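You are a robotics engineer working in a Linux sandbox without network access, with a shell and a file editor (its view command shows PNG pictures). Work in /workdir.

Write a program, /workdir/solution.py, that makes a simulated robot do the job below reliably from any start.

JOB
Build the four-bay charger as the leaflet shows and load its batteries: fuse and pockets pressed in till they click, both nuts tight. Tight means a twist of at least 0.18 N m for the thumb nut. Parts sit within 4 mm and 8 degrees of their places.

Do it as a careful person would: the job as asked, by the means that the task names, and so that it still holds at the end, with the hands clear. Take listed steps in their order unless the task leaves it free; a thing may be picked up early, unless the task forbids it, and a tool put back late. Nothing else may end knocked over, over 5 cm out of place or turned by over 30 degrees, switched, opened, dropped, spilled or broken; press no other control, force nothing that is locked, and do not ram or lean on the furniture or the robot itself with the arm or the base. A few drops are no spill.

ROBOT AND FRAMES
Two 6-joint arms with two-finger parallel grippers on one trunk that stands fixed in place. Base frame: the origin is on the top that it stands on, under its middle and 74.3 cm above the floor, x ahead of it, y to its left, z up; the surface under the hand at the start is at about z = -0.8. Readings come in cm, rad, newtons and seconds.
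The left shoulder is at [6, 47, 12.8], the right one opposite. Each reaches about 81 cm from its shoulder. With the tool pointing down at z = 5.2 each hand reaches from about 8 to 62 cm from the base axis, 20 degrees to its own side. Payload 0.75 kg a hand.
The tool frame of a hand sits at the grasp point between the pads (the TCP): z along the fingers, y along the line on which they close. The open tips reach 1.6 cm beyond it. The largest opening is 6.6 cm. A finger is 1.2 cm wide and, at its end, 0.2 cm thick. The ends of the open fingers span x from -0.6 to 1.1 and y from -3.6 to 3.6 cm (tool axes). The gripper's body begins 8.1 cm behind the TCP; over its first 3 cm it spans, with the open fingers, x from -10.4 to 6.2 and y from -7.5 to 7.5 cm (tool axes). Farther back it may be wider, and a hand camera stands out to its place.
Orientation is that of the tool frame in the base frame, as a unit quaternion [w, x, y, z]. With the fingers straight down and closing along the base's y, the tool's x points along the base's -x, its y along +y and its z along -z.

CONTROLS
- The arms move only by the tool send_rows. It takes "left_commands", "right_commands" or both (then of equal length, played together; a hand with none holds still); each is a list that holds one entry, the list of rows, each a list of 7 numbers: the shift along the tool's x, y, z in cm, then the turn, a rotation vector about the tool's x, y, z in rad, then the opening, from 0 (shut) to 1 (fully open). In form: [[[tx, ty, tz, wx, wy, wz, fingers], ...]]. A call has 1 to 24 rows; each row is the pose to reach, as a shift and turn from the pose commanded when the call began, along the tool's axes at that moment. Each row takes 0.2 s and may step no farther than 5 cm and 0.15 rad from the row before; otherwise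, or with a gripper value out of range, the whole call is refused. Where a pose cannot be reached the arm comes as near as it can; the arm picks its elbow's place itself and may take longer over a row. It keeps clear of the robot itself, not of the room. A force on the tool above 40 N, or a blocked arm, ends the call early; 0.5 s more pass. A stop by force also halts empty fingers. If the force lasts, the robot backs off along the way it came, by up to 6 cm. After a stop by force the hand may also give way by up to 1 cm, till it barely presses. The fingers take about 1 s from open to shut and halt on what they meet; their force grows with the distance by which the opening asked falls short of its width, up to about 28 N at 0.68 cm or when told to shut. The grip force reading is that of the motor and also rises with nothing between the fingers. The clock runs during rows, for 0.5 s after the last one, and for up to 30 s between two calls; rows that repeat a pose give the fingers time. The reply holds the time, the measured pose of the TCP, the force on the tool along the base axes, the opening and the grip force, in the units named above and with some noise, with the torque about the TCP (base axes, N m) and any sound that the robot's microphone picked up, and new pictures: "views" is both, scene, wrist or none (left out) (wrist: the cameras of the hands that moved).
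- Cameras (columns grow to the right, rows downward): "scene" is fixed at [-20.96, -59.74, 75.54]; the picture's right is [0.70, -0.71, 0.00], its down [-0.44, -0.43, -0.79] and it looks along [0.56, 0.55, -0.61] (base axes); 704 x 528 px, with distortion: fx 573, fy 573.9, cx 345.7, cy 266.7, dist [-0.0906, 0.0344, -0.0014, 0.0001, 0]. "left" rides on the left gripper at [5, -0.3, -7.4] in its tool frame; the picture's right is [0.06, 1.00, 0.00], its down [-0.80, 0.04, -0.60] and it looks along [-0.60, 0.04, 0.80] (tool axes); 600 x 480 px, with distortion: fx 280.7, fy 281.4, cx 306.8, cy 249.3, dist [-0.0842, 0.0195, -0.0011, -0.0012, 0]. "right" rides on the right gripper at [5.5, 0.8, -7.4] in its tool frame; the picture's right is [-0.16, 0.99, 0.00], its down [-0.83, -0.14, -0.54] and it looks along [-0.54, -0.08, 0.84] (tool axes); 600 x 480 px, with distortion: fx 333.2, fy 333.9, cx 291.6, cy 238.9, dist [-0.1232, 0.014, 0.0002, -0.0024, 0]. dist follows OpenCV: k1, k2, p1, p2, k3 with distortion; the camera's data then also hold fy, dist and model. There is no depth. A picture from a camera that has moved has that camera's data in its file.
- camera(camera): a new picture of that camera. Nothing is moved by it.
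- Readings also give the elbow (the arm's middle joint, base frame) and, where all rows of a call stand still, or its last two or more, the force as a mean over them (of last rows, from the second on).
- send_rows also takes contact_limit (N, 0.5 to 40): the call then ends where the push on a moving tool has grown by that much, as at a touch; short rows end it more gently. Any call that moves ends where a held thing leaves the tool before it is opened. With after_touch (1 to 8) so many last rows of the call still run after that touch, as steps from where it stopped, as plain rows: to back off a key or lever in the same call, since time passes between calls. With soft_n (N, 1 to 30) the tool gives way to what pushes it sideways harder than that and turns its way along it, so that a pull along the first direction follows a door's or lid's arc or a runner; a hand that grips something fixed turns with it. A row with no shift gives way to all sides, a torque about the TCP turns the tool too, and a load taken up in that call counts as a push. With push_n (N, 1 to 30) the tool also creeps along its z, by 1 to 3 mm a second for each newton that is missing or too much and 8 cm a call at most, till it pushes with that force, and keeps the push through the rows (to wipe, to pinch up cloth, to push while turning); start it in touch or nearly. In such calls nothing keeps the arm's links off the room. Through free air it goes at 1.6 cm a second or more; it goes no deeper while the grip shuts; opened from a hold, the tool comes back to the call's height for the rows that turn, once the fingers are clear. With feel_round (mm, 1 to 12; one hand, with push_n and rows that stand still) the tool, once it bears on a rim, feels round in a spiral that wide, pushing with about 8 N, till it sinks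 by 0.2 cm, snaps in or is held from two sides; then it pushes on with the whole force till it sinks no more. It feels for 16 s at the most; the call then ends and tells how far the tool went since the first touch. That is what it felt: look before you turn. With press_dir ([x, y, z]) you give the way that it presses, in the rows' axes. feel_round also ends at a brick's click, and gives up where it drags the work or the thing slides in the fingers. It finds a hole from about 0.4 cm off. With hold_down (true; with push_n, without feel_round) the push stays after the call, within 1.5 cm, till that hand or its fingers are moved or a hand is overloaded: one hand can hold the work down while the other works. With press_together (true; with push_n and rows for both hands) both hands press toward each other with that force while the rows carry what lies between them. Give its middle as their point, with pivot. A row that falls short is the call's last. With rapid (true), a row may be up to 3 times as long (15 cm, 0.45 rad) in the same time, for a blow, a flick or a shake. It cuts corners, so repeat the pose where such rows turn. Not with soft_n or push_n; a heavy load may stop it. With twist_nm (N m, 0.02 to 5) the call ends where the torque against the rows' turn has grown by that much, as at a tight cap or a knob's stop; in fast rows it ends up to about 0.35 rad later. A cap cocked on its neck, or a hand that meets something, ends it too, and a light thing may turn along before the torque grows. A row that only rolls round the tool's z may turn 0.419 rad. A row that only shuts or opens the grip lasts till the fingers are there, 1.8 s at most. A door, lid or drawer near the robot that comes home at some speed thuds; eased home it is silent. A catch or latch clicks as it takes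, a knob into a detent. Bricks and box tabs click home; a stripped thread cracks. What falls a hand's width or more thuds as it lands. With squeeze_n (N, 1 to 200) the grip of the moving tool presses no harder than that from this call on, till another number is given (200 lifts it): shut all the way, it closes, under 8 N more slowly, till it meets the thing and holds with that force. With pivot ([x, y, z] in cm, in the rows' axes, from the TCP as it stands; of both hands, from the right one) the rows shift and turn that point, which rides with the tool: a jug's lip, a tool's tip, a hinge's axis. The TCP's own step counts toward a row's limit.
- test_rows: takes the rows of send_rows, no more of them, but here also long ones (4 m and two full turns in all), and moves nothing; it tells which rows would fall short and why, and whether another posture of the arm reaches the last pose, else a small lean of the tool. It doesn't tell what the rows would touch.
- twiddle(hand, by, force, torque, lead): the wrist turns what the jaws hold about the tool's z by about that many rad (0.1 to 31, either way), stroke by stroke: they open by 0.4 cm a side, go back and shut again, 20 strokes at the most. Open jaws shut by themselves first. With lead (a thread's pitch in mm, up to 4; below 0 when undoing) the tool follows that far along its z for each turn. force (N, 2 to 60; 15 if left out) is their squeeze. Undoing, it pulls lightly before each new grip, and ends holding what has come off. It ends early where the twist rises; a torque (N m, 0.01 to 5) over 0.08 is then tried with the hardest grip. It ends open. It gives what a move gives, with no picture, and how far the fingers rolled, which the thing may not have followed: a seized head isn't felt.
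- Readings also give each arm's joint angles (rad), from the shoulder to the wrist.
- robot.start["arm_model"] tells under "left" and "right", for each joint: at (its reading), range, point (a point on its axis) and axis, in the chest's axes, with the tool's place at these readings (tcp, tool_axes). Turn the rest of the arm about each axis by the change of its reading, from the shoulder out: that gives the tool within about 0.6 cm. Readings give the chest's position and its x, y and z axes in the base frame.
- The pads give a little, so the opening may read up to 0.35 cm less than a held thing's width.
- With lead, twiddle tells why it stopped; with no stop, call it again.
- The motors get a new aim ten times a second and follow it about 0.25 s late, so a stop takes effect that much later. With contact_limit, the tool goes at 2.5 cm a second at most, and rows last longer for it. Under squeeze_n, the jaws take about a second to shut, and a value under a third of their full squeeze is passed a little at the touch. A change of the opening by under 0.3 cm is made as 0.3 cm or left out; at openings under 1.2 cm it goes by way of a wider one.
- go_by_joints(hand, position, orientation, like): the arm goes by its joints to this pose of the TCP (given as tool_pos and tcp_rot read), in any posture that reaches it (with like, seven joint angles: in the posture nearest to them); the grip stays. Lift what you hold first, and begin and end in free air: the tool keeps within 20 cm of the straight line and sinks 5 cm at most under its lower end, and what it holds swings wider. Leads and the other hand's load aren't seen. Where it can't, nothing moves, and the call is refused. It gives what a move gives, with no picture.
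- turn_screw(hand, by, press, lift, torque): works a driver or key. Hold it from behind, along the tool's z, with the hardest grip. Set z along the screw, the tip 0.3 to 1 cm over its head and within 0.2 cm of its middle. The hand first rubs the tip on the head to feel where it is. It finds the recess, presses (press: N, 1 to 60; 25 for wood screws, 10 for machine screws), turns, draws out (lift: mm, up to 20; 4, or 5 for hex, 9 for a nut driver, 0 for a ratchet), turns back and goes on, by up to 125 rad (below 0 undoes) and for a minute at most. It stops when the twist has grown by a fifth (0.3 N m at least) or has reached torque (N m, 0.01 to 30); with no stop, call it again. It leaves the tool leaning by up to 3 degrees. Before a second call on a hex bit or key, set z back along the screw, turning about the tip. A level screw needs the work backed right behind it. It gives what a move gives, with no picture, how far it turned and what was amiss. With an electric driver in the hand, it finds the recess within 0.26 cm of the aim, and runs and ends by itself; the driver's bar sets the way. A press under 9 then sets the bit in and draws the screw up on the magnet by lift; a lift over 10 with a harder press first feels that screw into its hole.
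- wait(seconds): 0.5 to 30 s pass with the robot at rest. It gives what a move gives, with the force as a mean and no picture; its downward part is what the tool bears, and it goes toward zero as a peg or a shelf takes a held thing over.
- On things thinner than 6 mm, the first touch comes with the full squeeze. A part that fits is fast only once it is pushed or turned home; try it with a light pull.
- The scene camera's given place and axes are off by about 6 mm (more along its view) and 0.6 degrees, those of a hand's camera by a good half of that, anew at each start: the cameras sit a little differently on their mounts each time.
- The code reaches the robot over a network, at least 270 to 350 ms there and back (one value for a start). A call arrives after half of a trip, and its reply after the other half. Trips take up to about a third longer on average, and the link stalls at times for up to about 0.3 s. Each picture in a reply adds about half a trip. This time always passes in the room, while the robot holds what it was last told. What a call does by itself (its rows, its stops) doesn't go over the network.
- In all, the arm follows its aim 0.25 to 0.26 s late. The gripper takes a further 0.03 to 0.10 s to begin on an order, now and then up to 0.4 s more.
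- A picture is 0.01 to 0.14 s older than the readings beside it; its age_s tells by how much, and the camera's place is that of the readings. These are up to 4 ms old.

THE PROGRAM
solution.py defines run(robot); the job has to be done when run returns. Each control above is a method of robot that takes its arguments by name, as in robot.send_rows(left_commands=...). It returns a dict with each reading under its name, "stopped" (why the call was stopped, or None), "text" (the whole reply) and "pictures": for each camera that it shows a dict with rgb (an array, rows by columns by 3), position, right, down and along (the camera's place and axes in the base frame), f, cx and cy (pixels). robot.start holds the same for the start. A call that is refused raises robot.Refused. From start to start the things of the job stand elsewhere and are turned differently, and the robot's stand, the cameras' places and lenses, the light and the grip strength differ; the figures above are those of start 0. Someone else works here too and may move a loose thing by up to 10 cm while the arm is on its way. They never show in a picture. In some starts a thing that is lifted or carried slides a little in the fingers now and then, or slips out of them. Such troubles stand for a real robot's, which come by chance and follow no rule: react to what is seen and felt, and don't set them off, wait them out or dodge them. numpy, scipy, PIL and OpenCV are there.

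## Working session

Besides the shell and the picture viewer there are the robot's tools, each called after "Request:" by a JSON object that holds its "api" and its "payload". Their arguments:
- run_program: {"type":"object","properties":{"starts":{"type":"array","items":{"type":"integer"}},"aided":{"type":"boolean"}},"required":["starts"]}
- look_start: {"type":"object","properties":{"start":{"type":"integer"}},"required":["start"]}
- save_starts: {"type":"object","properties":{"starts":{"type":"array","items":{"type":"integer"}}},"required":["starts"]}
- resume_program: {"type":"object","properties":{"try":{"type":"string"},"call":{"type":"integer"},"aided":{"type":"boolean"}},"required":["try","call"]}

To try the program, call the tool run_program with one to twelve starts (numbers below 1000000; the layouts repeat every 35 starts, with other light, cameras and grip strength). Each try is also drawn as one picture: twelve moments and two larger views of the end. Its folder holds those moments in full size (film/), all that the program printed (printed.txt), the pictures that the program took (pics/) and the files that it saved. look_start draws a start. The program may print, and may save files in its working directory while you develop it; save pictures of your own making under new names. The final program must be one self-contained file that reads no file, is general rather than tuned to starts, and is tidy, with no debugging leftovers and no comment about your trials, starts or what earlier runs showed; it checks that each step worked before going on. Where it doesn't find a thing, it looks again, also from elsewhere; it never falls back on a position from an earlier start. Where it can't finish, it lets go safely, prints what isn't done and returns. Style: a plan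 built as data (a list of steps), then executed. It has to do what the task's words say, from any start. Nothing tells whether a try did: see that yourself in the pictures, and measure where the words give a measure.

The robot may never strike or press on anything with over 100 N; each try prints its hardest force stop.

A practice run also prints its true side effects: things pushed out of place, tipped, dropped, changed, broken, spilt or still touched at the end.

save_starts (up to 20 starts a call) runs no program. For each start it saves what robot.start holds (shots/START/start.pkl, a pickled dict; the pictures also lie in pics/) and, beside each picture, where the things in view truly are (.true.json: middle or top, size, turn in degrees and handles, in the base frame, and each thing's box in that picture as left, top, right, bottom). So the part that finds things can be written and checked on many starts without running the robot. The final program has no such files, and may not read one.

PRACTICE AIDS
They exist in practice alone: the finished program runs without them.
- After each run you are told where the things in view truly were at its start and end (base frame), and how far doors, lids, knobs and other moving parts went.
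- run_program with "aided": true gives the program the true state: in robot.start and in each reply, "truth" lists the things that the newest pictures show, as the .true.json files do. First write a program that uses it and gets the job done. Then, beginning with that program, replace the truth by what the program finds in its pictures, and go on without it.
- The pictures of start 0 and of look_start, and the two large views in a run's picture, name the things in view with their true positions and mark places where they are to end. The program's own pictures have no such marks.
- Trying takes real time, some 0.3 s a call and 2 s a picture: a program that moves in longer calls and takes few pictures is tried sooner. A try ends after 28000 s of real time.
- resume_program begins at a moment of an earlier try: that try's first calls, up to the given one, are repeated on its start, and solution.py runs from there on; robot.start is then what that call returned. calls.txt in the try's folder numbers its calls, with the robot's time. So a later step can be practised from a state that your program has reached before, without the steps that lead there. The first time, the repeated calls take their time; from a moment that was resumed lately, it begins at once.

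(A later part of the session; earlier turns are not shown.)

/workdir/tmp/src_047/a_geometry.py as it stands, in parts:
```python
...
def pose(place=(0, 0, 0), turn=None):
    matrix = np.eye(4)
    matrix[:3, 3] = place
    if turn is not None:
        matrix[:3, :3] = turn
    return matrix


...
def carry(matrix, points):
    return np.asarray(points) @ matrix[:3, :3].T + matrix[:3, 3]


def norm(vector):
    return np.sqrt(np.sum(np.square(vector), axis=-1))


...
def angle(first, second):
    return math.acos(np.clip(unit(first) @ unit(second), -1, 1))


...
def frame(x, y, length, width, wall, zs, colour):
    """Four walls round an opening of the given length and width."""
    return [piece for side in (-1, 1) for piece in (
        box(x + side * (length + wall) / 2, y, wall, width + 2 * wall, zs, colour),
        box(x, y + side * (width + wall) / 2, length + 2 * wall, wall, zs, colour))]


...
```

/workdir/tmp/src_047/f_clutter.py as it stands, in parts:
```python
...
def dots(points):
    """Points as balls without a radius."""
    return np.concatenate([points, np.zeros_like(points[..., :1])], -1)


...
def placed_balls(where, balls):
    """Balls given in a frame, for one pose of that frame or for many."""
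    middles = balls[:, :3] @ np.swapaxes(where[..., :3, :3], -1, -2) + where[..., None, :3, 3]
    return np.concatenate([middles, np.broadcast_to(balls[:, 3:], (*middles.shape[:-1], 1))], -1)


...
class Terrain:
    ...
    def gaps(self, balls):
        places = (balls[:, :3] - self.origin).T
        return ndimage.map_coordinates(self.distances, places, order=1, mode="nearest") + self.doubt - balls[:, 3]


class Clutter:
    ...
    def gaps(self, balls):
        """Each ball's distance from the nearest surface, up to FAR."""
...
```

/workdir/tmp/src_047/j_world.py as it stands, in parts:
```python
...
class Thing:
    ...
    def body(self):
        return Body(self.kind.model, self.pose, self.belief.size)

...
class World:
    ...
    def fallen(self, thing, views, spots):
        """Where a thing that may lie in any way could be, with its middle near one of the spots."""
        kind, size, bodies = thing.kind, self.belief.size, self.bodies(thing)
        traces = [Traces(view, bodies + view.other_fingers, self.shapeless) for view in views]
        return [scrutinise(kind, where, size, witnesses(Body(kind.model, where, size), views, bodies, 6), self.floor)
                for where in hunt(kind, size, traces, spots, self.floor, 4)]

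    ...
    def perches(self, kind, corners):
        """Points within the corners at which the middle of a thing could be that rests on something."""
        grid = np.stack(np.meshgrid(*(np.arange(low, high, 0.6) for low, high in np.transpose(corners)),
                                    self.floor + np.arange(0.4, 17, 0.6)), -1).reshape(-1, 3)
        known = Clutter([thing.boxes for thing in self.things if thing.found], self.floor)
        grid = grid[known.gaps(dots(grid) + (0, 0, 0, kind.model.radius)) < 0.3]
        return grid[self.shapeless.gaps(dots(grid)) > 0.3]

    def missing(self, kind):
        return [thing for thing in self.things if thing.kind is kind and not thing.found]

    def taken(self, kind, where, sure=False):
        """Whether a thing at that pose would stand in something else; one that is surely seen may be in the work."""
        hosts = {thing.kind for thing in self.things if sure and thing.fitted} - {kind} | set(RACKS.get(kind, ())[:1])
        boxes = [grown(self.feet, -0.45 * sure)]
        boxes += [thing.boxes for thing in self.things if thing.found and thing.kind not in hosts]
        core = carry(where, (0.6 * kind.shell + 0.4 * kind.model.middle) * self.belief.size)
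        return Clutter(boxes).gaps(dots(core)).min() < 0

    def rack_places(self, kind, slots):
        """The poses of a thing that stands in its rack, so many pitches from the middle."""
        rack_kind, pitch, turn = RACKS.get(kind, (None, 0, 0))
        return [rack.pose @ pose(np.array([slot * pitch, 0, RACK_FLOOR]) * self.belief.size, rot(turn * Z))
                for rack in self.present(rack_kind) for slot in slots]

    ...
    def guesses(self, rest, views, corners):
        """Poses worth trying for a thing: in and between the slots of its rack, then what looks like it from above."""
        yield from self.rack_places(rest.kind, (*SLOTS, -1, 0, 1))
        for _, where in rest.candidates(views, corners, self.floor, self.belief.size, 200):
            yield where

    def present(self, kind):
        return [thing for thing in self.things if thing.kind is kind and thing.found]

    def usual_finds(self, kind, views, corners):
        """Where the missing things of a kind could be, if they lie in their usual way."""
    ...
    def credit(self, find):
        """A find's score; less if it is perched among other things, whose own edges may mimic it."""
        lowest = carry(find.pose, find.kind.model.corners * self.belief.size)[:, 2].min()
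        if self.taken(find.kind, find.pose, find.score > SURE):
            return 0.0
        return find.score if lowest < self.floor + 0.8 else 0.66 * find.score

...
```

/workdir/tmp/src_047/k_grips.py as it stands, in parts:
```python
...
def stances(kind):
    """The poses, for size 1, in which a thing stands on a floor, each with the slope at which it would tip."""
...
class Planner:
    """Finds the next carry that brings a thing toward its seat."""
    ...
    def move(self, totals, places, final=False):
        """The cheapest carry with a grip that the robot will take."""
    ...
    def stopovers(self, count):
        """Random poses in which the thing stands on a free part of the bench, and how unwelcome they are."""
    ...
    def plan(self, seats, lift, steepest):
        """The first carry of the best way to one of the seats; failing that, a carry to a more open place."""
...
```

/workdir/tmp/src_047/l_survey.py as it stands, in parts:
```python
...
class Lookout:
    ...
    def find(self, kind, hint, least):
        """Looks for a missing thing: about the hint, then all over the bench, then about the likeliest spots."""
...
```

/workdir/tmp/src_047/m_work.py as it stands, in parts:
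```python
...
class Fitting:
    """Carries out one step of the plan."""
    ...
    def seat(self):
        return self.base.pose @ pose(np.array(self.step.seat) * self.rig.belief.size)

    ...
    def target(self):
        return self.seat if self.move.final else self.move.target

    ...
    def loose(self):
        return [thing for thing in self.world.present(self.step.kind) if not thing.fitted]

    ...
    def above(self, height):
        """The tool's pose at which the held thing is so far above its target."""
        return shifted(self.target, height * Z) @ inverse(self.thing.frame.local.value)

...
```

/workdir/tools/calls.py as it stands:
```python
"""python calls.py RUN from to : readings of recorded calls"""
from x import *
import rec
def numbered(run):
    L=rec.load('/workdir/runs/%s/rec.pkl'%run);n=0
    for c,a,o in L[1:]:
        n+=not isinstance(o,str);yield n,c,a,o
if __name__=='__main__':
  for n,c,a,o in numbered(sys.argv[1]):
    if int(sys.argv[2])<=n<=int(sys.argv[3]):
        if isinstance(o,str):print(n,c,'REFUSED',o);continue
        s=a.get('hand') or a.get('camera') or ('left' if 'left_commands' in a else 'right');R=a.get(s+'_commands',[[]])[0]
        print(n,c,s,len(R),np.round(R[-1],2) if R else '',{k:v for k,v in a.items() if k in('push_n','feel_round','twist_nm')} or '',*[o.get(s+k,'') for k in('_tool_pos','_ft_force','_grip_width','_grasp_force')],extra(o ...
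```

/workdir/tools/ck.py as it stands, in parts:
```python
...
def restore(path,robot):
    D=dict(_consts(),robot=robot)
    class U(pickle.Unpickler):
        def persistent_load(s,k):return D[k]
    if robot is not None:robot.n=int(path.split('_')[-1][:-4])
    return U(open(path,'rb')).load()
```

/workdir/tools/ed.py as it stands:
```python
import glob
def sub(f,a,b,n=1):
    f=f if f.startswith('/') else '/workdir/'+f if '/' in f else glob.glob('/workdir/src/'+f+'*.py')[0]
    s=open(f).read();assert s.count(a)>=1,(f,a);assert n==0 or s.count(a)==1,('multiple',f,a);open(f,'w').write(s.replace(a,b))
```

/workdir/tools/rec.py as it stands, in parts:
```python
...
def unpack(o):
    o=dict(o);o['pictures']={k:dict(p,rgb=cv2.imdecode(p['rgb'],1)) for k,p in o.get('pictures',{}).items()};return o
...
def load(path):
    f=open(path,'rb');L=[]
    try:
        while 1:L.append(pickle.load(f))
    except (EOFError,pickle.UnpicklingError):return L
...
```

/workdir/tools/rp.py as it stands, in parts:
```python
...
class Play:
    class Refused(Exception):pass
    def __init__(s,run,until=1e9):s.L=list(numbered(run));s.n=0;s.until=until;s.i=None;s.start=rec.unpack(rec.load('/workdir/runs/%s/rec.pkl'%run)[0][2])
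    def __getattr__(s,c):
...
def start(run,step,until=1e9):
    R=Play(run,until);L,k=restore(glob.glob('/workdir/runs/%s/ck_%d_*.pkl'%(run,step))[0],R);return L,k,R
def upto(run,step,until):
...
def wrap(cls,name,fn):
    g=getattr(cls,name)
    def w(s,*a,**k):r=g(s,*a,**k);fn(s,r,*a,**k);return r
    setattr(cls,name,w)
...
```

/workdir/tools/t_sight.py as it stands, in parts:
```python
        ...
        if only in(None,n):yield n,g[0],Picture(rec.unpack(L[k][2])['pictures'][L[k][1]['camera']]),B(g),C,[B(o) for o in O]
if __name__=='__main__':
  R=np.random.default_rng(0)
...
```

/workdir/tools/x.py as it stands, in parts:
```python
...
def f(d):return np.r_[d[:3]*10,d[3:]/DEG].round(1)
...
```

```bash
cd /workdir/tools; cat > /tmp/e.py <<'E'
from ed import sub
sub('k_','''        remaining = self.HOPELESS + norm(places[:, :2, 3] - (25, 0)) / 5 + 4 * (1 - places[:, 2, 2])
''','''        remaining = 3 * self.HOPELESS + norm(places[:, :2, 3] - (25, 0)) / 5 + 4 * (1 - places[:, 2, 2])
''')
sub('k_','''    def detour(self, onward):
''','''    def roundabout(self, onward):
        """The costs of going on with each grip, if the thing may be set down and taken anew twice more."""
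        places, wobbles = self.stopovers(240)
        costs = self.costs(places, 3.0, np.tile(self.grips.costs, (2, 1)))
        for _ in range(2):
            standing = wobbles + (costs + onward[:, None]).min((0, 2))
            onward = np.minimum(onward, (costs + standing[:, None]).min(1) + self.grips.costs)
        return onward

    def detour(self, onward):
''')
sub('k_','''        for enough in (9, 14, 16, self.HOPELESS, self.HOPELESS):
            if best.cost > enough and np.isfinite(seating).any() and np.isfinite(self.taking).any():
                best = min(best, self.detour(seating.min(1) + self.grips.costs), key=lambda move: move.cost)
''','''        onward = seating.min(1) + self.grips.costs
        for enough in (9, 14, 16, self.HOPELESS, 2 * self.HOPELESS, 3 * self.HOPELESS):
            if best.cost > enough and np.isfinite(seating).any() and np.isfinite(self.taking).any():
                onward = self.roundabout(onward) if enough > self.HOPELESS else onward
                best = min(best, self.detour(onward), key=lambda move: move.cost)
''')
E
python3 - < /tmp/e.py; cat > t_seq.py <<'E'
"""t_seq.py: the planner's whole sequence of carries, offline"""
from rp import *
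import time
def seq(F,t,n=6):
    W=F.world;out=[]
    for i in range(n):
        t0=time.process_time();m=Planner(W,t).plan(F.seat@t.kind.twins,F.rim+F.step.approach,F.steepest)
        if math.isinf(m.cost):m=Planner(W,t,askew=True).plan(F.seat@t.kind.twins,F.rim+F.step.approach,F.steepest)
        if math.isinf(m.cost):out.append('NONE');break
        out.append('%s %.0f %s up%s tilt %.0f>%.0f w%.1f at%s %.0fs'%(m.arm.side[0],m.cost,m.target[:2,3].round().astype(int),m.target[2,:3].round().astype(int),angle((t.pose@m.grip)[:3,2],-Z)/DEG,angle((m.target@m.grip)[:3,2],-Z)/DEG,m.width,carry(m.grip,PINCH).round(1),time.process_time()-t0))
        if m.final:break
        t.frame.put(W.belief.table,m.target,RESTING)
    return out
if __name__=='__main__':
  for run,ck,st in [('047_start47',4,3),('047_start47',3,3),('047_start47',10,10),('047_start51',10,10)]:
    L,k,R=start(run,ck);F=Fitting(L,PLAN[st]);L.world.terrain.doubt=0
    print(run,st,*seq(F,F.loose[0]),sep='\n  ')
E
OMP_NUM_THREADS=1 /usr/bin/time -v python3 t_seq.py 2>&1 | grep -v "^\s[A-Z]" ; 
```

```text
bash: line 819: /usr/bin/time: No such file or directory
```

```bash
cd /workdir/tools; grep -n "roundabout" ../src/k_grips.py; echo "  import resource;print(resource.getrusage(0).ru_maxrss/1e3,'MB')" >> t_seq.py; OMP_NUM_THREADS=1 python3 t_seq.py 2>&1 | tail -40
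```

```text
165:    def roundabout(self, onward):
228:                onward = self.roundabout(onward) if enough > self.HOPELESS else onward
047_start47
  3
  l 22 [ 6 21] up[1 0 0] tilt 0>0 w4.5 at[0.2 0.  0.6] 14s
  l 16 [ 8 20] up[0 0 1] tilt 37>52 w4.5 at[0.3 0.  3.2] 3s
  l 3 [19  3] up[0 0 1] tilt 0>0 w0.8 at[0.  0.  2.8] 0s
047_start47
  3
  l 27 [33 28] up[1 0 0] tilt 13>0 w3.9 at[0. 0. 2.] 11s
  l 16 [25 23] up[0 0 1] tilt 37>52 w4.5 at[0.3 0.  3.2] 3s
  l 3 [19  3] up[0 0 1] tilt 0>0 w0.8 at[0.  0.  2.8] 0s
047_start47
  10
  r 18 [  8 -23] up[ 0  0 -1] tilt 3>0 w2.3 at[0.  0.3 0.8] 10s
  r 16 [  9 -15] up[-1  0  0] tilt 45>45 w2.3 at[ 0.2 -0.   0.6] 16s
  r 9 [  9 -17] up[0 0 1] tilt 45>45 w2.3 at[ 0.2 -0.   1. ] 2s
  r 4 [23 -2] up[0 0 1] tilt 0>0 w2.3 at[0.2 0.1 0.8] 0s
047_start51
  10
  r 17 [ 16 -27] up[ 0 -1  0] tilt 44>45 w2.4 at[ 0.  -0.2  1. ] 10s
  r 9 [ 13 -27] up[0 0 1] tilt 53>38 w2.4 at[0.  0.2 1. ] 1s
  r 4 [31 -8] up[0 0 1] tilt 0>0 w2.4 at[-0.3  0.   0.8] 0s
1137.144 MB
```

```bash
cd /workdir/tools; python3 - <<'E'
from ed import sub
sub('k_','''            standing = wobbles + (costs + onward[:, None]).min((0, 2))''','''            standing = 2 + wobbles + (costs + onward[:, None]).min((0, 2))''')
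E
cat > /tmp/t.py <<'E'
from t_seq import *
import tracemalloc
for run,ck,st in [('047_start47',4,3),('047_start47',10,10)]:
    L,k,R=start(run,ck);F=Fitting(L,PLAN[st]);L.world.terrain.doubt=0
    tracemalloc.start();print(*seq(F,F.loose[0],1),tracemalloc.get_traced_memory()[1]/1e6,len(Planner(L.world,F.loose[0]).grips.poses));tracemalloc.stop()
E
OMP_NUM_THREADS=1 python3 - < /tmp/t.py; cat ../src/f_clutter.py
```

```text
l 24 [ 6 21] up[1 0 0] tilt 0>0 w4.5 at[0.2 0.  0.6] 15s 358.989486 1440
r 22 [  8 -23] up[ 0  0 -1] tilt 3>0 w2.3 at[0.  0.3 0.8] 11s 310.404408 1728
# --------------------------------------------------------------------------
# Keeping clear of things
# --------------------------------------------------------------------------

def boxes_at(where, middles, halves, rounding=0.0):
    """Rows of (middle, half sides, rounding, axes) for boxes given in the frame `where`."""
    count = len(middles)
    return np.hstack([carry(where, middles), np.broadcast_to(halves, (count, 3)),
                      np.broadcast_to(rounding, count)[:, None], np.tile(where[:3, :3].ravel(), (count, 1))])


def upright_boxes(where, bulk):
    x, y, length, width, bottom, top = np.array(bulk, float).reshape(-1, 6).T
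    return boxes_at(where, np.stack([x, y, (bottom + top) / 2], 1), np.stack([length, width, top - bottom], 1) / 2)


def grown(boxes, margin):
    return boxes + margin * np.eye(16)[6]


def dots(points):
    """Points as balls without a radius."""
    return np.concatenate([points, np.zeros_like(points[..., :1])], -1)


def ball_boxes(balls):
    return boxes_at(np.eye(4), balls[:, :3], 0.0, balls[:, 3])


def placed_balls(where, balls):
    """Balls given in a frame, for one pose of that frame or for many."""
    middles = balls[:, :3] @ np.swapaxes(where[..., :3, :3], -1, -2) + where[..., None, :3, 3]
    return np.concatenate([middles, np.broadcast_to(balls[:, 3:], (*middles.shape[:-1], 1))], -1)


def ball_gaps(first, second):
    """The least distance between two sets of balls."""
    one, other = first[..., :3], second[..., :3]
    squares = ((one ** 2).sum(-1)[..., :, None] + (other ** 2).sum(-1)[..., None, :]
               - 2 * one @ np.swapaxes(other, -1, -2))
    return (np.sqrt(np.abs(squares)) - first[..., :, None, 3] - second[..., None, :, 3]).min((-1, -2))


class Terrain:
    """Things of unknown shape, as heights over a grid of 1 cm."""

    CELLS = np.stack(np.meshgrid(np.arange(-6.0, 73), np.arange(-80.0, 76), indexing="ij"), -1)
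    doubt = 0.0    # cm by which it is taken to have been mapped too large

    def __init__(self, heights, floor):
        self.origin, self.heights = np.append(self.CELLS[0, 0], floor + 0.5), heights
        free = np.arange(45) >= heights[..., None]
        self.distances = np.where(free, ndimage.distance_transform_edt(free),
                                  1 - ndimage.distance_transform_edt(~free)).astype(np.float32)

    def without(self, boxes):
        """The terrain less what a thing that is now known takes up."""
        ground = np.concatenate([self.CELLS, np.full_like(self.CELLS, (self.origin[2], 0))], -1)
        return Terrain(self.heights * (Clutter([boxes]).gaps(ground) > 1.8), self.origin[2] - 0.5)

    def gaps(self, balls):
        places = (balls[:, :3] - self.origin).T
        return ndimage.map_coordinates(self.distances, places, order=1, mode="nearest") + self.doubt - balls[:, 3]


class Clutter:
    """Rounded boxes and terrain over a level floor."""

    FAR = 3.0

    def __init__(self, boxes, floor=-99.0, terrain=None):
        self.boxes, self.floor, self.terrain = np.concatenate(boxes).astype(np.float32), floor, terrain
        self.axes = self.boxes[:, 7:].reshape(-1, 3, 3)
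        reach = (np.abs(self.axes) @ self.boxes[:, 3:6, None])[..., 0] + self.boxes[:, 6:7] + self.FAR
        self.lows, self.highs = self.boxes[:, :3] - reach, self.boxes[:, :3] + reach

    def gaps(self, balls):
        """Each ball's distance from the nearest surface, up to FAR."""
        flat = balls.reshape(-1, 4).astype(np.float32)
        gaps = np.minimum(flat[:, 2] - flat[:, 3] - self.floor, self.FAR).astype(np.float32)
        if self.terrain:
            gaps = np.minimum(gaps, self.terrain.gaps(flat))
        for first in range(0, len(flat), 20000):
            points, radii = flat[first:first + 20000, :3], flat[first:first + 20000, 3:]
            near = np.ones((len(points), len(self.boxes)), bool)
            for axis in range(3):
                near &= points[:, axis, None] + radii > self.lows[:, axis]
                near &= points[:, axis, None] - radii < self.highs[:, axis]
            ball, which = np.nonzero(near)
            boxes = self.boxes[which, :7]
            beyond = np.abs(np.einsum("ni,nij->nj", points[ball] - boxes[:, :3], self.axes[which])) - boxes[:, 3:6]
            distance = norm(np.maximum(beyond, 0)) + np.minimum(beyond.max(1), 0)
            np.minimum.at(gaps, first + ball, distance - boxes[:, 6] - radii[ball, 0])
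        return gaps.reshape(balls.shape[:-1])
```

```bash
cd /workdir/tools; cat > t_all.py <<'E'
from t_seq import *
run=sys.argv[1];rng=np.random.default_rng(int(sys.argv[2]))
for st in (3,4,5,6,7,10,14,18):
    L,k=restore(glob.glob('/workdir/runs/%s/ck_%d_*.pkl'%(run,st))[0],type('R',(),{'Refused':Exception,'start':rec.unpack(rec.load('/workdir/runs/%s/rec.pkl'%run)[0][2])})());F=Fitting(L,PLAN[st]);W=L.world;W.terrain.doubt=0.15;t=F.loose[0];size=W.belief.size
    for where,slope in stances(t.kind):
        if slope<.1 or where[2,1]<-.5 or where[2,0]<-.5 or t.kind.round and abs(where[2,1])>.5:continue
        while 1:
            p=pose((*rng.uniform((8,-36),(52,45)),W.floor),rot(rng.uniform(0,6.3)*Z))@pose(where[:3,3]*size,where[:3,:3])
            if Planner(W,t).beside.gaps(placed_balls(p,dots(t.kind.shell*size))).min()>2:break
        t.frame.put(W.belief.table,p,RESTING);o=seq(F,t)
        print(t.kind.name,p[:2,3].round(),p[2,:3].round(),len(o),' | '.join(' '.join(x.split()[:2]+re.findall(r'\d+>\d+ w...',x)) for x in o),flush=True)
E
(OMP_NUM_THREADS=1 python3 t_all.py 047_start50 1 > /tmp/all1.txt 2>&1 &) ; (OMP_NUM_THREADS=1 python3 t_all.py 047_start78 2 > /tmp/all2.txt 2>&1 &) ; sleep 20; cat ../src/i_detect.py | sed -n 1,245p
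```

```text
# --------------------------------------------------------------------------
# Finding things in a set of views
# --------------------------------------------------------------------------

BENCH = np.array([[-6.0, -60.0], [72.0, 74.0]])    # corners of the area that the arms can work in
SURE, DOUBTFUL = 0.47, 0.35                        # scores above which a find is beyond doubt, and worth a try


def table_colour(view):
    """The commonest colour where the view shows the bench."""
    rays = view.window.rays[view.window.room > 0]
    eye, down = view.pose[:3, 3], rays @ view.pose[:3, :3].T
    spots = eye[:2] + down[:, :2] * eye[2] / np.maximum(-down[:, 2:], 1e-3)
    inside = ((spots > (8, -55)) & (spots < (55, 55))).all(1)
    colours = view.picture.colours(view.picture.project(rays[inside] if inside.sum() > 200 else rays))
    light = colours.mean(1)
    return np.median(colours[light >= 0.6 * np.percentile(light, 85)], axis=0) + 1


def grain(sharp, soft):
    """Tones in which fine contrast takes the place of lightness."""
    return np.concatenate([np.minimum(3 * np.abs(sharp - soft)[..., :1], 0.4), sharp[..., 1:]], -1)


def top_view(views, corners, height, cell, grainy=False):
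    """The views laid over each other on a level plane: what lies at that height comes out sharp."""
    xs, ys = (np.arange(low, high, cell, dtype=np.float32) for low, high in np.transpose(corners))
    points = np.stack([*np.meshgrid(xs, ys), np.full((len(ys), len(xs)), height, np.float32)], -1)
    total, weights = np.zeros(points.shape, np.float32), np.full(points.shape[:2], 1e-4, np.float32)
    for view in views:
        seen = carry(inverse(view.pose).astype(np.float32), points)
        far = norm(seen)
        steep = (view.pose[2, 3] - height) / far
        near = (steep > 0.55) & (seen[..., 2] > 0.55 * far)
        weight = np.minimum(view.window.margins(seen[near]) / 20, 1) ** 2 * (25 * steep[near] / far[near]) ** 2
        pixels = view.picture.project(seen[near])
        found = view.picture.tones(pixels, 0.7 if grainy else 4 * cell)
        total[near] += weight[:, None] * (grain(found, view.picture.tones(pixels, 2.0)) if grainy else found)
        weights[near] += weight
    shown = (ndimage.find_objects((weights > 1e-3).astype(int)) or [np.s_[:1, :1]])[0]
    return points[shown], cv2.GaussianBlur(total[shown] / weights[shown][..., None], (0, 0), 0.7)


class Rest:
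    """One way in which a kind of thing can lie on a level floor, with its look from above."""

    def __init__(self, kind, turn=(0, 0, 0), floor=0.0, focus=None, cell=0.25, grainy=False):
        self.kind, self.cell, self.grainy = kind, cell, grainy
        corners = kind.model.corners @ rot(turn).T
        low, high = corners.min(0), corners.max(0)
        self.pose = pose([*-(low + high)[:2] / 2, floor - low[2]], rot(turn))
        self.half = (high - low)[:2] / 2
        self.focus = floor + (high[2] - low[2] if focus is None else focus)
        upright = abs(self.pose[2, 2]) > 0.9
        period = 2 * math.pi / (len(kind.twins) if upright else 1)
        count = 1 if upright and kind.round else int(period * max(norm(self.half) / cell / 2.5, 4))
        self.yaws = np.arange(count) * period / count

    def pattern(self):
        """What `top_view` shows of the thing (three layers), and where that counts (the fourth)."""
        reach = int((norm(self.half) + 1) / self.cell)
        steps = (np.arange(4 * reach + 2) / 2 - reach - 0.25) * self.cell
        points = np.stack([*np.meshgrid(steps, steps), np.full((len(steps),) * 2, self.focus)], -1)
        layers = []
        for bearing in np.arange(8) * math.pi / 4:
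            eye = rot(Z * bearing) @ (35, 0, 60)
            colours = cast([Body(self.kind.look, shifted(self.pose, -eye))], unit(points - eye).reshape(-1, 3))[1]
            found = tones(colours / TABLE).reshape(points.shape)
            layers.append(grain(found, cv2.GaussianBlur(found, (0, 0), 1.3)) if self.grainy else found)
        counts = (np.abs(points[..., :2]) < self.half + 0.8).all(-1)
        blurred = cv2.GaussianBlur(np.mean(layers, 0), (0, 0), 1.6)
        return cv2.resize(np.dstack([blurred, counts]), None, fx=0.5, fy=0.5, interpolation=cv2.INTER_AREA)

    def candidates(self, views, corners, floor, size, count):
        """The poses at which the views look most like the thing, with their likeness."""
        points, picture = top_view(views, corners, floor + self.focus * size, self.cell * size, self.grainy)
        light, power = picture[..., 0].copy(), (picture ** 2).sum(2)
        side, scores = len(self.pattern), []
        layers = [k for k in range(3) if np.ptp(self.pattern[..., k]) > 0.1]
        for yaw in self.yaws:
            spun = cv2.warpAffine(self.pattern, cv2.getRotationMatrix2D((side // 2,) * 2, -yaw / DEG, 1), (side, side))
            wanted, weight = spun[..., :3], spun[..., 3] / spun[..., 3].sum()
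            wanted[..., 0] -= (wanted[..., 0] * weight).sum()
            common = sum(cv2.filter2D(picture[..., k], -1, wanted[..., k] * weight) for k in layers)
            found = cv2.filter2D(power, -1, weight) - cv2.filter2D(light, -1, weight) ** 2
            own = ((wanted ** 2).sum(2) * weight).sum()
            scores.append(common / np.sqrt(own * (np.abs(found) + 0.1 * own)))
        best, yaws = np.max(scores, 0), self.yaws[np.argmax(scores, 0)]
        peaks = np.argwhere(best == ndimage.maximum_filter(best, 7))
        peaks = peaks[np.argsort(-best[tuple(peaks.T)])[:count]]
        local = pose(self.pose[:3, 3] * size, self.pose[:3, :3])
        return [(float(best[i, j]), pose([*points[i, j, :2], floor], rot(Z * yaws[i, j])) @ local) for i, j in peaks]


USUAL_RESTS = {
    CHASSIS: Rest(CHASSIS, focus=1.6, cell=0.5), COVER: Rest(COVER, focus=COVER_TOP, cell=0.6),
    PACK_RACK: Rest(PACK_RACK, focus=4.0, cell=0.4), CARD_RACK: Rest(CARD_RACK, focus=RACK_FLOOR, cell=0.4),
    PACK: Rest(PACK, floor=RACK_FLOOR, focus=6.7), CARD: Rest(CARD, floor=RACK_FLOOR, focus=3.6),
    SUPPLY: Rest(SUPPLY, cell=0.3, grainy=True), POCKET: Rest(POCKET, QUARTER * X, focus=1.5), FAN: Rest(FAN, focus=3.0),
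    CAPACITOR: Rest(CAPACITOR), FUSE: Rest(FUSE, QUARTER * Y), NUT: Rest(NUT, cell=0.2), HOLDER: Rest(HOLDER, focus=1.0),
}


def nearby(body, bodies):
    """Those of the bodies (all in a camera's frame) that overlap the first one in the picture."""
    def extent(one):
        return math.asin(min(one.radius / norm(one.middle), 1)) + 2 * (one.radius > norm(one.middle))
    return [other for other in bodies if angle(body.middle, other.middle) < extent(body) + extent(other)]


def knurled(picture, nut):
    """Whether the nearer rim shows the scallops of a thumb nut."""
    rims = np.reshape(circles((1.08, 1.15, 1.22), NUT_RIMS[int(nut.middle @ nut.pose[:3, 2] < 0)], 180), (3, -1, 3))
    waves = np.abs(np.fft.rfft(picture.colours(picture.project(nut.points(rims))).mean((0, 2))))
    return waves[NUT_SCALLOPS] > 2.2 * np.median(waves[NUT_SCALLOPS - 4:NUT_SCALLOPS + 5])


@dataclass(eq=False)
class Find:
    """A pose at which a kind of thing may lie, and how well (0 to 1) its edges and colours agree with the views."""
    kind: Kind
    pose: np.ndarray
    score: float = 0.0


def witnesses(body, views, bodies, count):
    """The views that show a body best, each with what else stands about it."""
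    ranked = []
    for view in views:
        seen = body.seen_from(view.pose)
        if view.window.margins(seen.middle) > 0:
            others = view.fingers + nearby(seen, [other.seen_from(view.pose) for other in bodies + view.other_fingers])
            share = Surface(view.picture, seen, others).share
            if share > 0.3:
                ranked.append((share / norm(seen.middle), view, others))
    return [entry[1:] for entry in sorted(ranked, key=lambda entry: -entry[0])[:count]]


def examine(kind, where, size, witnessed, level=True):
    """Fits a thing, which may be known to rest on a level floor, to a few views; scores it by the better half."""
    upright, turn = adjoint(pose(kind.model.middle * size, where[:3, :3].T)), min(25 / kind.model.radius, 8)
    doubt = upright @ (spread((0.3, 0.3, 0.06), (0.5, 0.5, turn)) if level else spread(0.3, turn)) @ upright.T
    slack, marks, smooth = np.pad(spread(0.07, 0.15), (0, 1)), [0.0], 0
    for view, others in witnessed:
        guess = Body(kind.look, where, size).seen_from(view.pose)
        result = fit(view.picture, guess, np.pad(doubt, (0, 1)) + slack, others, 200)
        if result.match > 0.35:
            information, gradient = result.told(guess, slack)
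            doubt = np.linalg.inv(np.linalg.inv(doubt) + information[:6, :6])
            where = where @ nudge(doubt @ gradient[:6])
            doubt *= 2
    for view, others in witnessed:
        result = fit(view.picture, Body(kind.look, where, size).seen_from(view.pose), slack, others, 200)
        marks.append(result.match * math.sqrt(Surface(view.picture, result.body, others).match()))
        smooth += kind is NUT and abs(where[2, 2]) > 0.7 and not knurled(view.picture, result.body)
    score = float(np.mean(sorted(marks)[-max(len(marks) // 2, 2):]))
    return Find(kind, where, score / 3 if 2 * smooth > len(witnessed) else score)


def spot_tones(body, witnessed, spots, normal):
    """For each view: the tones at spots on a body, which spots show, how squarely the face shows, and how far off."""
    for view, others in witnessed:
        seen = body.seen_from(view.pose)
        points = seen.points(spots)
        pixels, middle = view.picture.project(points), points.mean(0)
        shown = view.picture.holds(pixels) & (cast([seen, *others], unit(points))[0] > norm(points) - 0.6)
        yield view.picture.tones(pixels), shown, -unit(middle) @ seen.pose[:3, :3] @ normal, norm(middle)


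def circles(radii, height, count=24):
    turns = np.arange(count) * 2 * math.pi / count
    return [(radius * math.cos(turn), radius * math.sin(turn), height) for radius in radii for turn in turns]


def band_evidence(pack, witnessed):
    """How many points about a pack's band are seen to have its colour."""
    girth = [*itertools.product(np.linspace(-2.4, 2.4, 9), (-0.73, 0.73)), (-2.95, 0), (2.95, 0)]
    spots = [(x, y, z) for x, y in girth for z in (6.2, 6.5, 6.8, 7.1)]
    return sum(np.sum(found[shown, 1] < -0.35) for found, shown, _, _ in spot_tones(pack, witnessed, spots, Y))


def label_evidence(pack, witnessed):
    """Above 0 if a pack is lighter where its label should be than beside it."""
    spots = [(x, -0.73, z) for z in np.linspace(2.5, 5.9, 10) for x in (-2.8, -2.4, -2, -1, 0, 1, 2, 2.4, 2.8)]
    evidence = 0.0
    for found, shown, facing, _ in spot_tones(pack, witnessed, spots, -Y):
        lighter = np.clip(found[:, 0].reshape(-1, 3, 3).min(2) @ (-0.5, 1, -0.5), 0, 0.4)
        evidence += max(facing, 0) ** 2 * shown.reshape(-1, 9).all(1) @ (lighter - 0.12)
    return evidence


def lid_evidence(capacitor, witnessed):
    """Above 0 if a capacitor is pale and not blue where its top should be."""
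    seen = spot_tones(capacitor, witnessed, circles((0.25, 0.5), 3.5), Z)
    return sum(np.median(found[:, 2]) + 0.25 for found, shown, facing, _ in seen if facing > 0.28 and shown.all())


def boss_evidence(nut, witnessed):
    """Above 0 if a nut's face shows a dark line where the edge of its boss should be."""
    seen = spot_tones(nut, witnessed, circles((0.58, 0.74, 0.9), NUT_RIMS[0]), -Z)
    return sum(np.maximum(np.diff(found[:, 0].reshape(3, -1), 2, 0), 0).mean() * far - 0.33
               for found, shown, facing, far in seen if facing > 0.6 and shown.all())


# What tells a thing's ends or faces apart, and the half turn (axis, height of its middle) that swaps them.
MARKS = {PACK: [(band_evidence, X, 3.715), (label_evidence, Z, 0)], CAPACITOR: [(lid_evidence, X, 1.75)],
         NUT: [(boss_evidence, X, np.mean(NUT_RIMS))]}


def swung(body, turn):
    """The pose of a body turned about its middle by a rotation vector."""
    return pose(body.middle) @ turned(turn) @ pose(-body.middle) @ body.pose


def bare_table(view):
    """Which pixels of a view, at a third of its size, belong to wide and even patches of the table's colour."""
    small = cv2.resize(smoothed(view.picture, 1.0), None, fx=1 / 3, fy=1 / 3, interpolation=cv2.INTER_AREA)
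    found = tones(small / view.picture.white)
    slope = np.hypot(*(norm(change) for change in np.gradient(found, axis=(0, 1))))
    patches = ndimage.label((slope < 0.025) & (np.abs(found[..., 0] + 0.07) < 0.25) & (norm(found[..., 1:]) < 0.12))[0]
    return (patches > 0) & (np.bincount(patches.ravel())[patches] > 0.02 * patches.size)


def carve(views, bodies, cells, floor, levels=30):
    """How high (cm) unknown things may stand on the cells: no higher than where the table is seen past them."""
    points = np.concatenate(np.broadcast_arrays(cells[..., None, :1], cells[..., None, 1:],
                                                floor + 0.5 + np.arange(levels)[:, None]), -1).astype(np.float32)
    looks, clears = np.zeros(points.shape[:-1]), np.zeros(points.shape[:-1])
    for view in views:
        bare, picture = bare_table(view), view.picture
        far = cast([body.seen_from(view.pose) for body in bodies], view.window.rays.reshape(-1, 3))[0]
        far = ndimage.minimum_filter(far.reshape(view.window.room.shape), 3)
        far = cv2.resize(far, bare.shape[::-1], interpolation=cv2.INTER_NEAREST)
        room = 3 * ndimage.distance_transform_edt(bare | (far < 500))
        seen = carry(inverse(view.pose).astype(np.float32), points)
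        shown = view.window.margins(seen) > 12
        column, row = (picture.project(seen[shown]) / 3).astype(int).T
        distance = norm(seen[shown])
        passed = distance < np.where(bare, 1e3, far)[row, column] + 1
        looks[shown] += passed
        clears[shown] += passed & (room[row, column] * distance > 0.5 * picture.focal[0])
    return np.cumprod(clears <= 0.2 * looks, -1).sum(-1)
```

```bash
cd /workdir/tools; cat > /tmp/e.py <<'E'
from ed import sub
sub('j_','''    def guesses(self, rest, views, corners):
        """Poses worth trying for a thing: in and between the slots of its rack, then what looks like it from above."""
        yield from self.rack_places(rest.kind, (*SLOTS, -1, 0, 1))
        for _, where in rest.candidates(views, corners, self.floor, self.belief.size, 200):
            yield where
''','''    def guesses(self, kind, views, corners, seats):
        """Poses worth trying: the seats, in and between the slots of the rack, then what looks right from above."""
        yield from (where for where in seats if not self.taken(kind, where, sure=True))
        yield from (where for where in self.rack_places(kind, (*SLOTS, -1, 0, 1)) if not self.taken(kind, where))
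        candidates = USUAL_RESTS[kind].candidates(views, corners, self.floor, self.belief.size, 200)
        yield from (where for _, where in candidates if not self.taken(kind, where))
''')
sub('j_','''    def usual_finds(self, kind, views, corners):''','''    def usual_finds(self, kind, views, corners, seats=()):''')
sub('j_','''        for where in self.guesses(rest, views, corners):''','''        for where in self.guesses(kind, views, corners, seats):''')
sub('j_','''            if self.taken(kind, where) or any(norm''','''            if any(norm''')
sub('l_','''    def find(self, kind, hint, least):''','''    def find(self, kind, hint, least, seats):''')
sub('l_','''            more = world.usual_finds(kind, views, corners) + world.fallen(missing[0], views, world.perches(kind, corners))
''','''            more = world.usual_finds(kind, views, corners, seats)
            more += world.fallen(missing[0], views, world.perches(kind, corners))
''')
sub('m_','''            self.lookout.find(self.step.kind, thing and thing.body.middle, least)
''','''            seats = [Fitting(self.lookout, step).seat for step in PLAN if step.kind is self.step.kind]
            self.lookout.find(self.step.kind, thing and thing.body.middle, least, seats)
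''')
E
python3 - < /tmp/e.py; cat > /tmp/t.py <<'E'
from rp import *
def pr(s,r,*a,**k):print(R.n,[(round(f.score,2),f.pose[:3,3].round(1).tolist(),round(s.credit(f),2)) for f in r][:5])
wrap(World,'usual_finds',pr);wrap(World,'fallen',pr)
L,k,R=start('047_start78',17,1194);F=Fitting(L,PLAN[k])
import tr
tr.ROB[0]=R
E
sed -n 1,57p tr.py | cut -c1-220; cat /tmp/all1.txt /tmp/all2.txt
```

```text
"""dev only: logging hooks and a driver with checkpoints"""
from x import *
import dev,traceback
IMS=[];ROB=[None];LOG=open('log.txt','w')
def log(*a):print('%4d'%ROB[0].n,*a,file=LOG,flush=True)
SAID=['']
def say(*a):
    log('!!',*a)
    if isinstance(sys.exc_info()[1],FAULTS[1:]):traceback.print_exc(-3,LOG)
    if a!=SAID[0]:print(ROB[0].n,*a)
    SAID[0]=a
dev.print=say;Fitting.TRIES=24
def hook(cls,name,after=None,before=None):
    g=getattr(cls,name)
    def w(s,*a,**k):
        b=before(s,*a,**k) if before else None
        r=g(s,*a,**k)
        if after:after(s,r,b,*a,**k)
        return r
    setattr(cls,name,w)
LAST=[None];_fit=dev.fit
def fit2(*a,**k):LAST[:]=[_fit(*a,**k),a];return LAST[0]
MODELS={id(v.model):k for k,v in vars(dev).items() if isinstance(v,Kind)};MODELS.update({id(m):k for k,m in FINGERS.items()});SIG=open('sights.pkl','wb')
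pb=lambda b:(MODELS[id(b.model)],b.pose,b.size)
dev.fit=fit2
NAMES={'chassis':'charger chassis','cover':'charger cover','card':'circuit card','fan':'cooling fan','nut':'thumb nut','pack':'training pack','pocket':'battery pocket'}
def truth(t):
    T=[x for x in ROB[0].last.get('truth',[])+(TR[:-60:-1] if isinstance(t,_T) else []) if x['name']==NAMES.get(t.kind.name,t.kind.name)]
    if not T:return ''
    m=t.body.middle;x=min(T,key=lambda x:norm(m-x['centre']));return '' if norm(m-x['centre'])>6 else 'T%s t%d'%((10*(m-x['centre'])).round().astype(int),x.get('tilt',0))
def a_sight(s,r,b,view,t,*a):
    if not s.terrain:return
    F=LAST[0];log('   sight',view.arm.side[0],t.kind.name,'ok' if r else 'FAIL','%.2f n%d s%.1f'%(F.match,F.points,F.strain),f(between(b,t.frame.local.value)),truth(t))
    A=LAST[1];pickle.dump((ROB[0].n,view.k,pb(A[1]),A[2],[pb(x) for x in A[3]]),SIG);SIG.flush()
    cv2.imwrite('o_%04d_%s_%s.jpg'%(ROB[0].n,view.arm.side[0],t.kind.name[:4]),overlay(view.picture,[F.body],view.fingers,1,False))
TR=[];hook(Arm,'look',lambda s,r,b:(setattr(r,'k',ROB[0].k),TR.extend(ROB[0].last.get('truth',[]))))
hook(World,'sight',a_sight,lambda s,v,t,*a:t.frame.local.value)
hook(Arm,'read',lambda s,r,b,o:setattr(s,'force',np.array(o[s.side+'_ft_force'])))
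def part(s):return '%s F%s w%.2f'%(f(between(s.target,s.thing.pose)),s.arm.force.round().astype(int),s.arm.width)
tl=lambda P:round(angle(P[:3,2],-Z)/DEG)
hook(Fitting,'choose',lambda s,r,b:log('CARRY',s.step.kind.name,s.arm.side,'final' if s.move.final else 'via %s'%s.move.target[:2,3].round(),'from',s.thing.pose[:2,3].round(),'tilt',tl(s.thing.pose@s.move.grip),tl(s.targ
hook(Fitting,'grasp',lambda s,r,b:log('  grasp',f(between(s.thing.pose@s.move.grip,s.arm.tool.pose)),'w%.2f'%s.arm.width))
for n in('insert','lower','press','screw','check'):hook(Fitting,n,lambda s,r,b,n=n:log('  '+n,part(s)))
hook(Fitting,'release',None,lambda s,*a:log('  release',part(s)))
CUR=[None]
hook(Fitting,'choose',None,lambda s:CUR.__setitem__(0,s))
hook(World,'calibrate',lambda s,r,b,*a:s.terrain and log('  work seen in',len(r),truth(s.work)))
class _T:pass
def ft(x,s):t=_T();t.kind=x.kind;t.body=Body(x.kind.model,x.pose,s);return '%.2f %s %s %s'%(x.score,t.body.middle.round(),x.pose[2,:3].round(1),truth(t))
hook(World,'accept',lambda s,r,b,F,*a:s.terrain and log('  search',' | '.join(ft(x,s.belief.size) for x in sorted(F,key=lambda x:-x.score)[:2])))
def b_fallen(s,t,V,spots):save((s,t,V,spots.astype(np.float32),TR[-100:]),ROB[0],'hunt')
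hook(World,'fallen',None,b_fallen)
hook(World,'study',lambda s,r,b,t,*a:log('  study',r,part(CUR[0]),truth(t)))
def cur():return part(CUR[0]) if CUR[0] and CUR[0].arm and CUR[0].arm.held else ''
hook(Arm,'dip',lambda s,r,b,p,d,*a:log('   dip %.2f'%d,*a,cur()))
hook(Arm,'settle',lambda s,r,b,g,p,t:log('   settle',ROB[0].n-b,'%.3f'%s.astray(g,p)),lambda s,*a:ROB[0].n)
hook(Arm,'bear',lambda s,r,b,F,A,**k:log('   push',F,k,cur()))
card [31. 41.] [0. 0. 1.] 2 l 8 0>0 w0.8 | r 3 0>0 w0.8
card [45. -5.] [0. 1. 0.] 2 l 11 45>45 w0.8 | r 3 0>0 w0.8
card [ 7. 25.] [1. 0. 0.] 1 l 14 45>45 w4.4
power supply [23. 28.] [0. 0. 1.] 1 l 4 15>15 w3.8
power supply [21.  5.] [0. 1. 0.] 2 l 14 45>45 w3.2 | r 7 60>30 w3.8
Traceback (most recent call last):
  File "/workdir/src/g_arm.py", line 393, in call
    reply = getattr(self.robot, control)(**arguments)
            ~~~~~~~^^^^^^^^^^^^^^^^^^^^^
AttributeError: 'R' object has no attribute 'test_rows'

The above exception was the direct cause of the following exception:

Traceback (most recent call last):
  File "/workdir/tools/t_all.py", line 10, in <module>
    t.frame.put(W.belief.table,p,RESTING);o=seq(F,t)
                                            ~~~^^^^^
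  File "/workdir/tools/t_seq.py", line 7, in seq
    t0=time.process_time();m=Planner(W,t).plan(F.seat@t.kind.twins,F.rim+F.step.approach,F.steepest)
                             ~~~~~~~~~~~~~~~~~^^^^^^^^^^^^^^^^^^^^^^^^^^^^^^^^^^^^^^^^^^^^^^^^^^^^^^
  File "/workdir/src/k_grips.py", line 224, in plan
    best = self.move(self.taking[:, None] + seating, seats, final=True)
  File "/workdir/src/k_grips.py", line 144, in move
    if np.isinf(move.cost) or move.arm.held or not cramped or move.arm.may_reach(tool):
                                                              ~~~~~~~~~~~~~~~~~~^^^^^^
  File "/workdir/src/g_arm.py", line 186, in may_reach
    text = self.rig.call("test_rows", **{f"{self.side}_commands": [rows]})["text"]
           ~~~~~~~~~~~~~^^^^^^^^^^^^^^^^^^^^^^^^^^^^^^^^^^^^^^^^^^^^^^^^^^
  File "/workdir/src/g_arm.py", line 395, in call
    raise Refusal(f"{control} was refused ({refusal})") from refusal
dev.Refusal: test_rows was refused ('R' object has no attribute 'test_rows')
card [12. 13.] [0. 0. 1.] 1 l 3 0>0 w0.8
card [35. 11.] [0. 1. 0.] 2 r 14 34>61 w0.9 | r 3 0>0 w0.8
```

```bash
cd /workdir/tools; pkill -f t_all.py; sed -i 's/^run=sys.argv\[1\];/Arm.may_reach=lambda s,t:True\nrun=sys.argv[1];/' t_all.py; head -12 t_hunt.py | cut -c1-200; cat > /tmp/t.py <<'E'
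from rp import *
for run,n in [('047_start78',1194),('047_start78',1101),('047_start78',845),('047_start78',1345),('047_start47',145),('047_start47',788),('047_start47',849),('047_start47',1115),('047_start47',2012)]:
    W,t,V,spots,T=restore('/workdir/runs/%s/ck_hunt_%d.pkl'%(run,n),Play(run))
    seats=[W.present(s.base)[s.which].pose@pose(np.array(s.seat)*W.belief.size) for s in PLAN if s.kind is t.kind]
    c=np.array([spots.min(0)[:2],spots.max(0)[:2]],float)
    print(n,t.kind.name,[(round(f.score,2),f.pose[:3,3].round().tolist(),round(W.credit(f),2)) for f in W.usual_finds(t.kind,V,c,seats)][:4])
E
OMP_NUM_THREADS=1 python3 - < /tmp/t.py; (OMP_NUM_THREADS=1 python3 t_all.py 047_start50 1 > /tmp/all1.txt 2>&1 &) ; (OMP_NUM_THREADS=1 python3 t_all.py 047_start78 2 > /tmp/all2.txt 2>&1 &)
```

```text
from rp import *
NAMES={'chassis':'charger chassis','cover':'charger cover','card':'circuit card','fan':'cooling fan','nut':'thumb nut','pack':'training pack','pocket':'battery pocket'}
def tr(T,kind,P,size):
    T=[x for x in T if x['name']==NAMES.get(kind.name,kind.name)]
    if not T:return ''
    m=carry(P,kind.model.middle*size);x=min(T[::-1],key=lambda x:norm(m-x['centre']));return '' if norm(m-x['centre'])>4 else 'T%s t%d'%((10*(m-x['centre'])).round().astype(int),x.get('tilt',0))
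def show(W,V,kind,P,n=4,size=260):
    b=Body(kind.model,P,W.belief.size)
    return [overlay(v.picture,[b.seen_from(v.pose)],o,size=size) for v,o in witnesses(b,V,W.bodies(),n)]
def grid(rows,size=260,path='/workdir/tmp/a.png'):
    im=np.full((size*len(rows),size*max(map(len,rows)),3),255,np.uint8)
    for i,r in enumerate(rows):
1194 pack [(0.21, [18.0, -0.0, 5.0], 0.0), (0.25, [25.0, -5.0, 5.0], 0.0), (0.0, [34.0, -36.0, 0.0], 0.0), (0.0, [38.0, -36.0, 0.0], 0.0)]
1101 pack [(0.0, [13.0, -7.0, 5.0], 0.0), (0.1, [21.0, -11.0, 5.0], 0.0), (0.0, [18.0, 0.0, 5.0], 0.0), (0.03, [25.0, -5.0, 5.0], 0.0)]
845 pocket [(0.11, [14.0, -7.0, 4.0], 0.0), (0.02, [21.0, -11.0, 4.0], 0.0), (0.08, [18.0, 0.0, 4.0], 0.0), (0.01, [25.0, -5.0, 4.0], 0.0)]
1345 pack [(0.26, [20.0, -1.0, 5.0], 0.0), (0.0, [34.0, -36.0, 0.0], 0.0), (0.0, [38.0, -36.0, 0.0], 0.0), (0.0, [43.0, -36.0, 0.0], 0.0)]
145 card [(0.19, [18.0, 11.0, 1.0], 0.0), (0.16, [19.0, 8.0, 1.0], 0.0), (0.14, [19.0, 6.0, 1.0], 0.0), (0.24, [19.0, 3.0, 1.0], 0.0)]
788 power supply [(0.45, [26.0, 10.0, 1.0], 0.3), (0.06, [42.0, 20.0, -0.0], 0.06), (0.06, [42.0, 15.0, -0.0], 0.06), (0.01, [26.0, 22.0, -0.0], 0.01)]
849 capacitor [(0.15, [27.0, 1.0, 1.0], 0.0), (0.13, [10.0, 4.0, -0.0], 0.13), (0.06, [7.0, 4.0, -0.0], 0.06), (0.01, [27.0, -14.0, -0.0], 0.01)]
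1115 nut [(0.0, [21.0, 15.0, 6.0], 0.0), (0.03, [23.0, -2.0, 6.0], 0.0), (0.71, [33.0, -14.0, -0.0], 0.71)]
2012 pack [(0.02, [17.0, 10.0, 6.0], 0.0), (0.16, [27.0, 3.0, 6.0], 0.0), (0.07, [18.0, 2.0, 6.0], 0.0), (0.08, [21.0, -26.0, 1.0], 0.08)]
```

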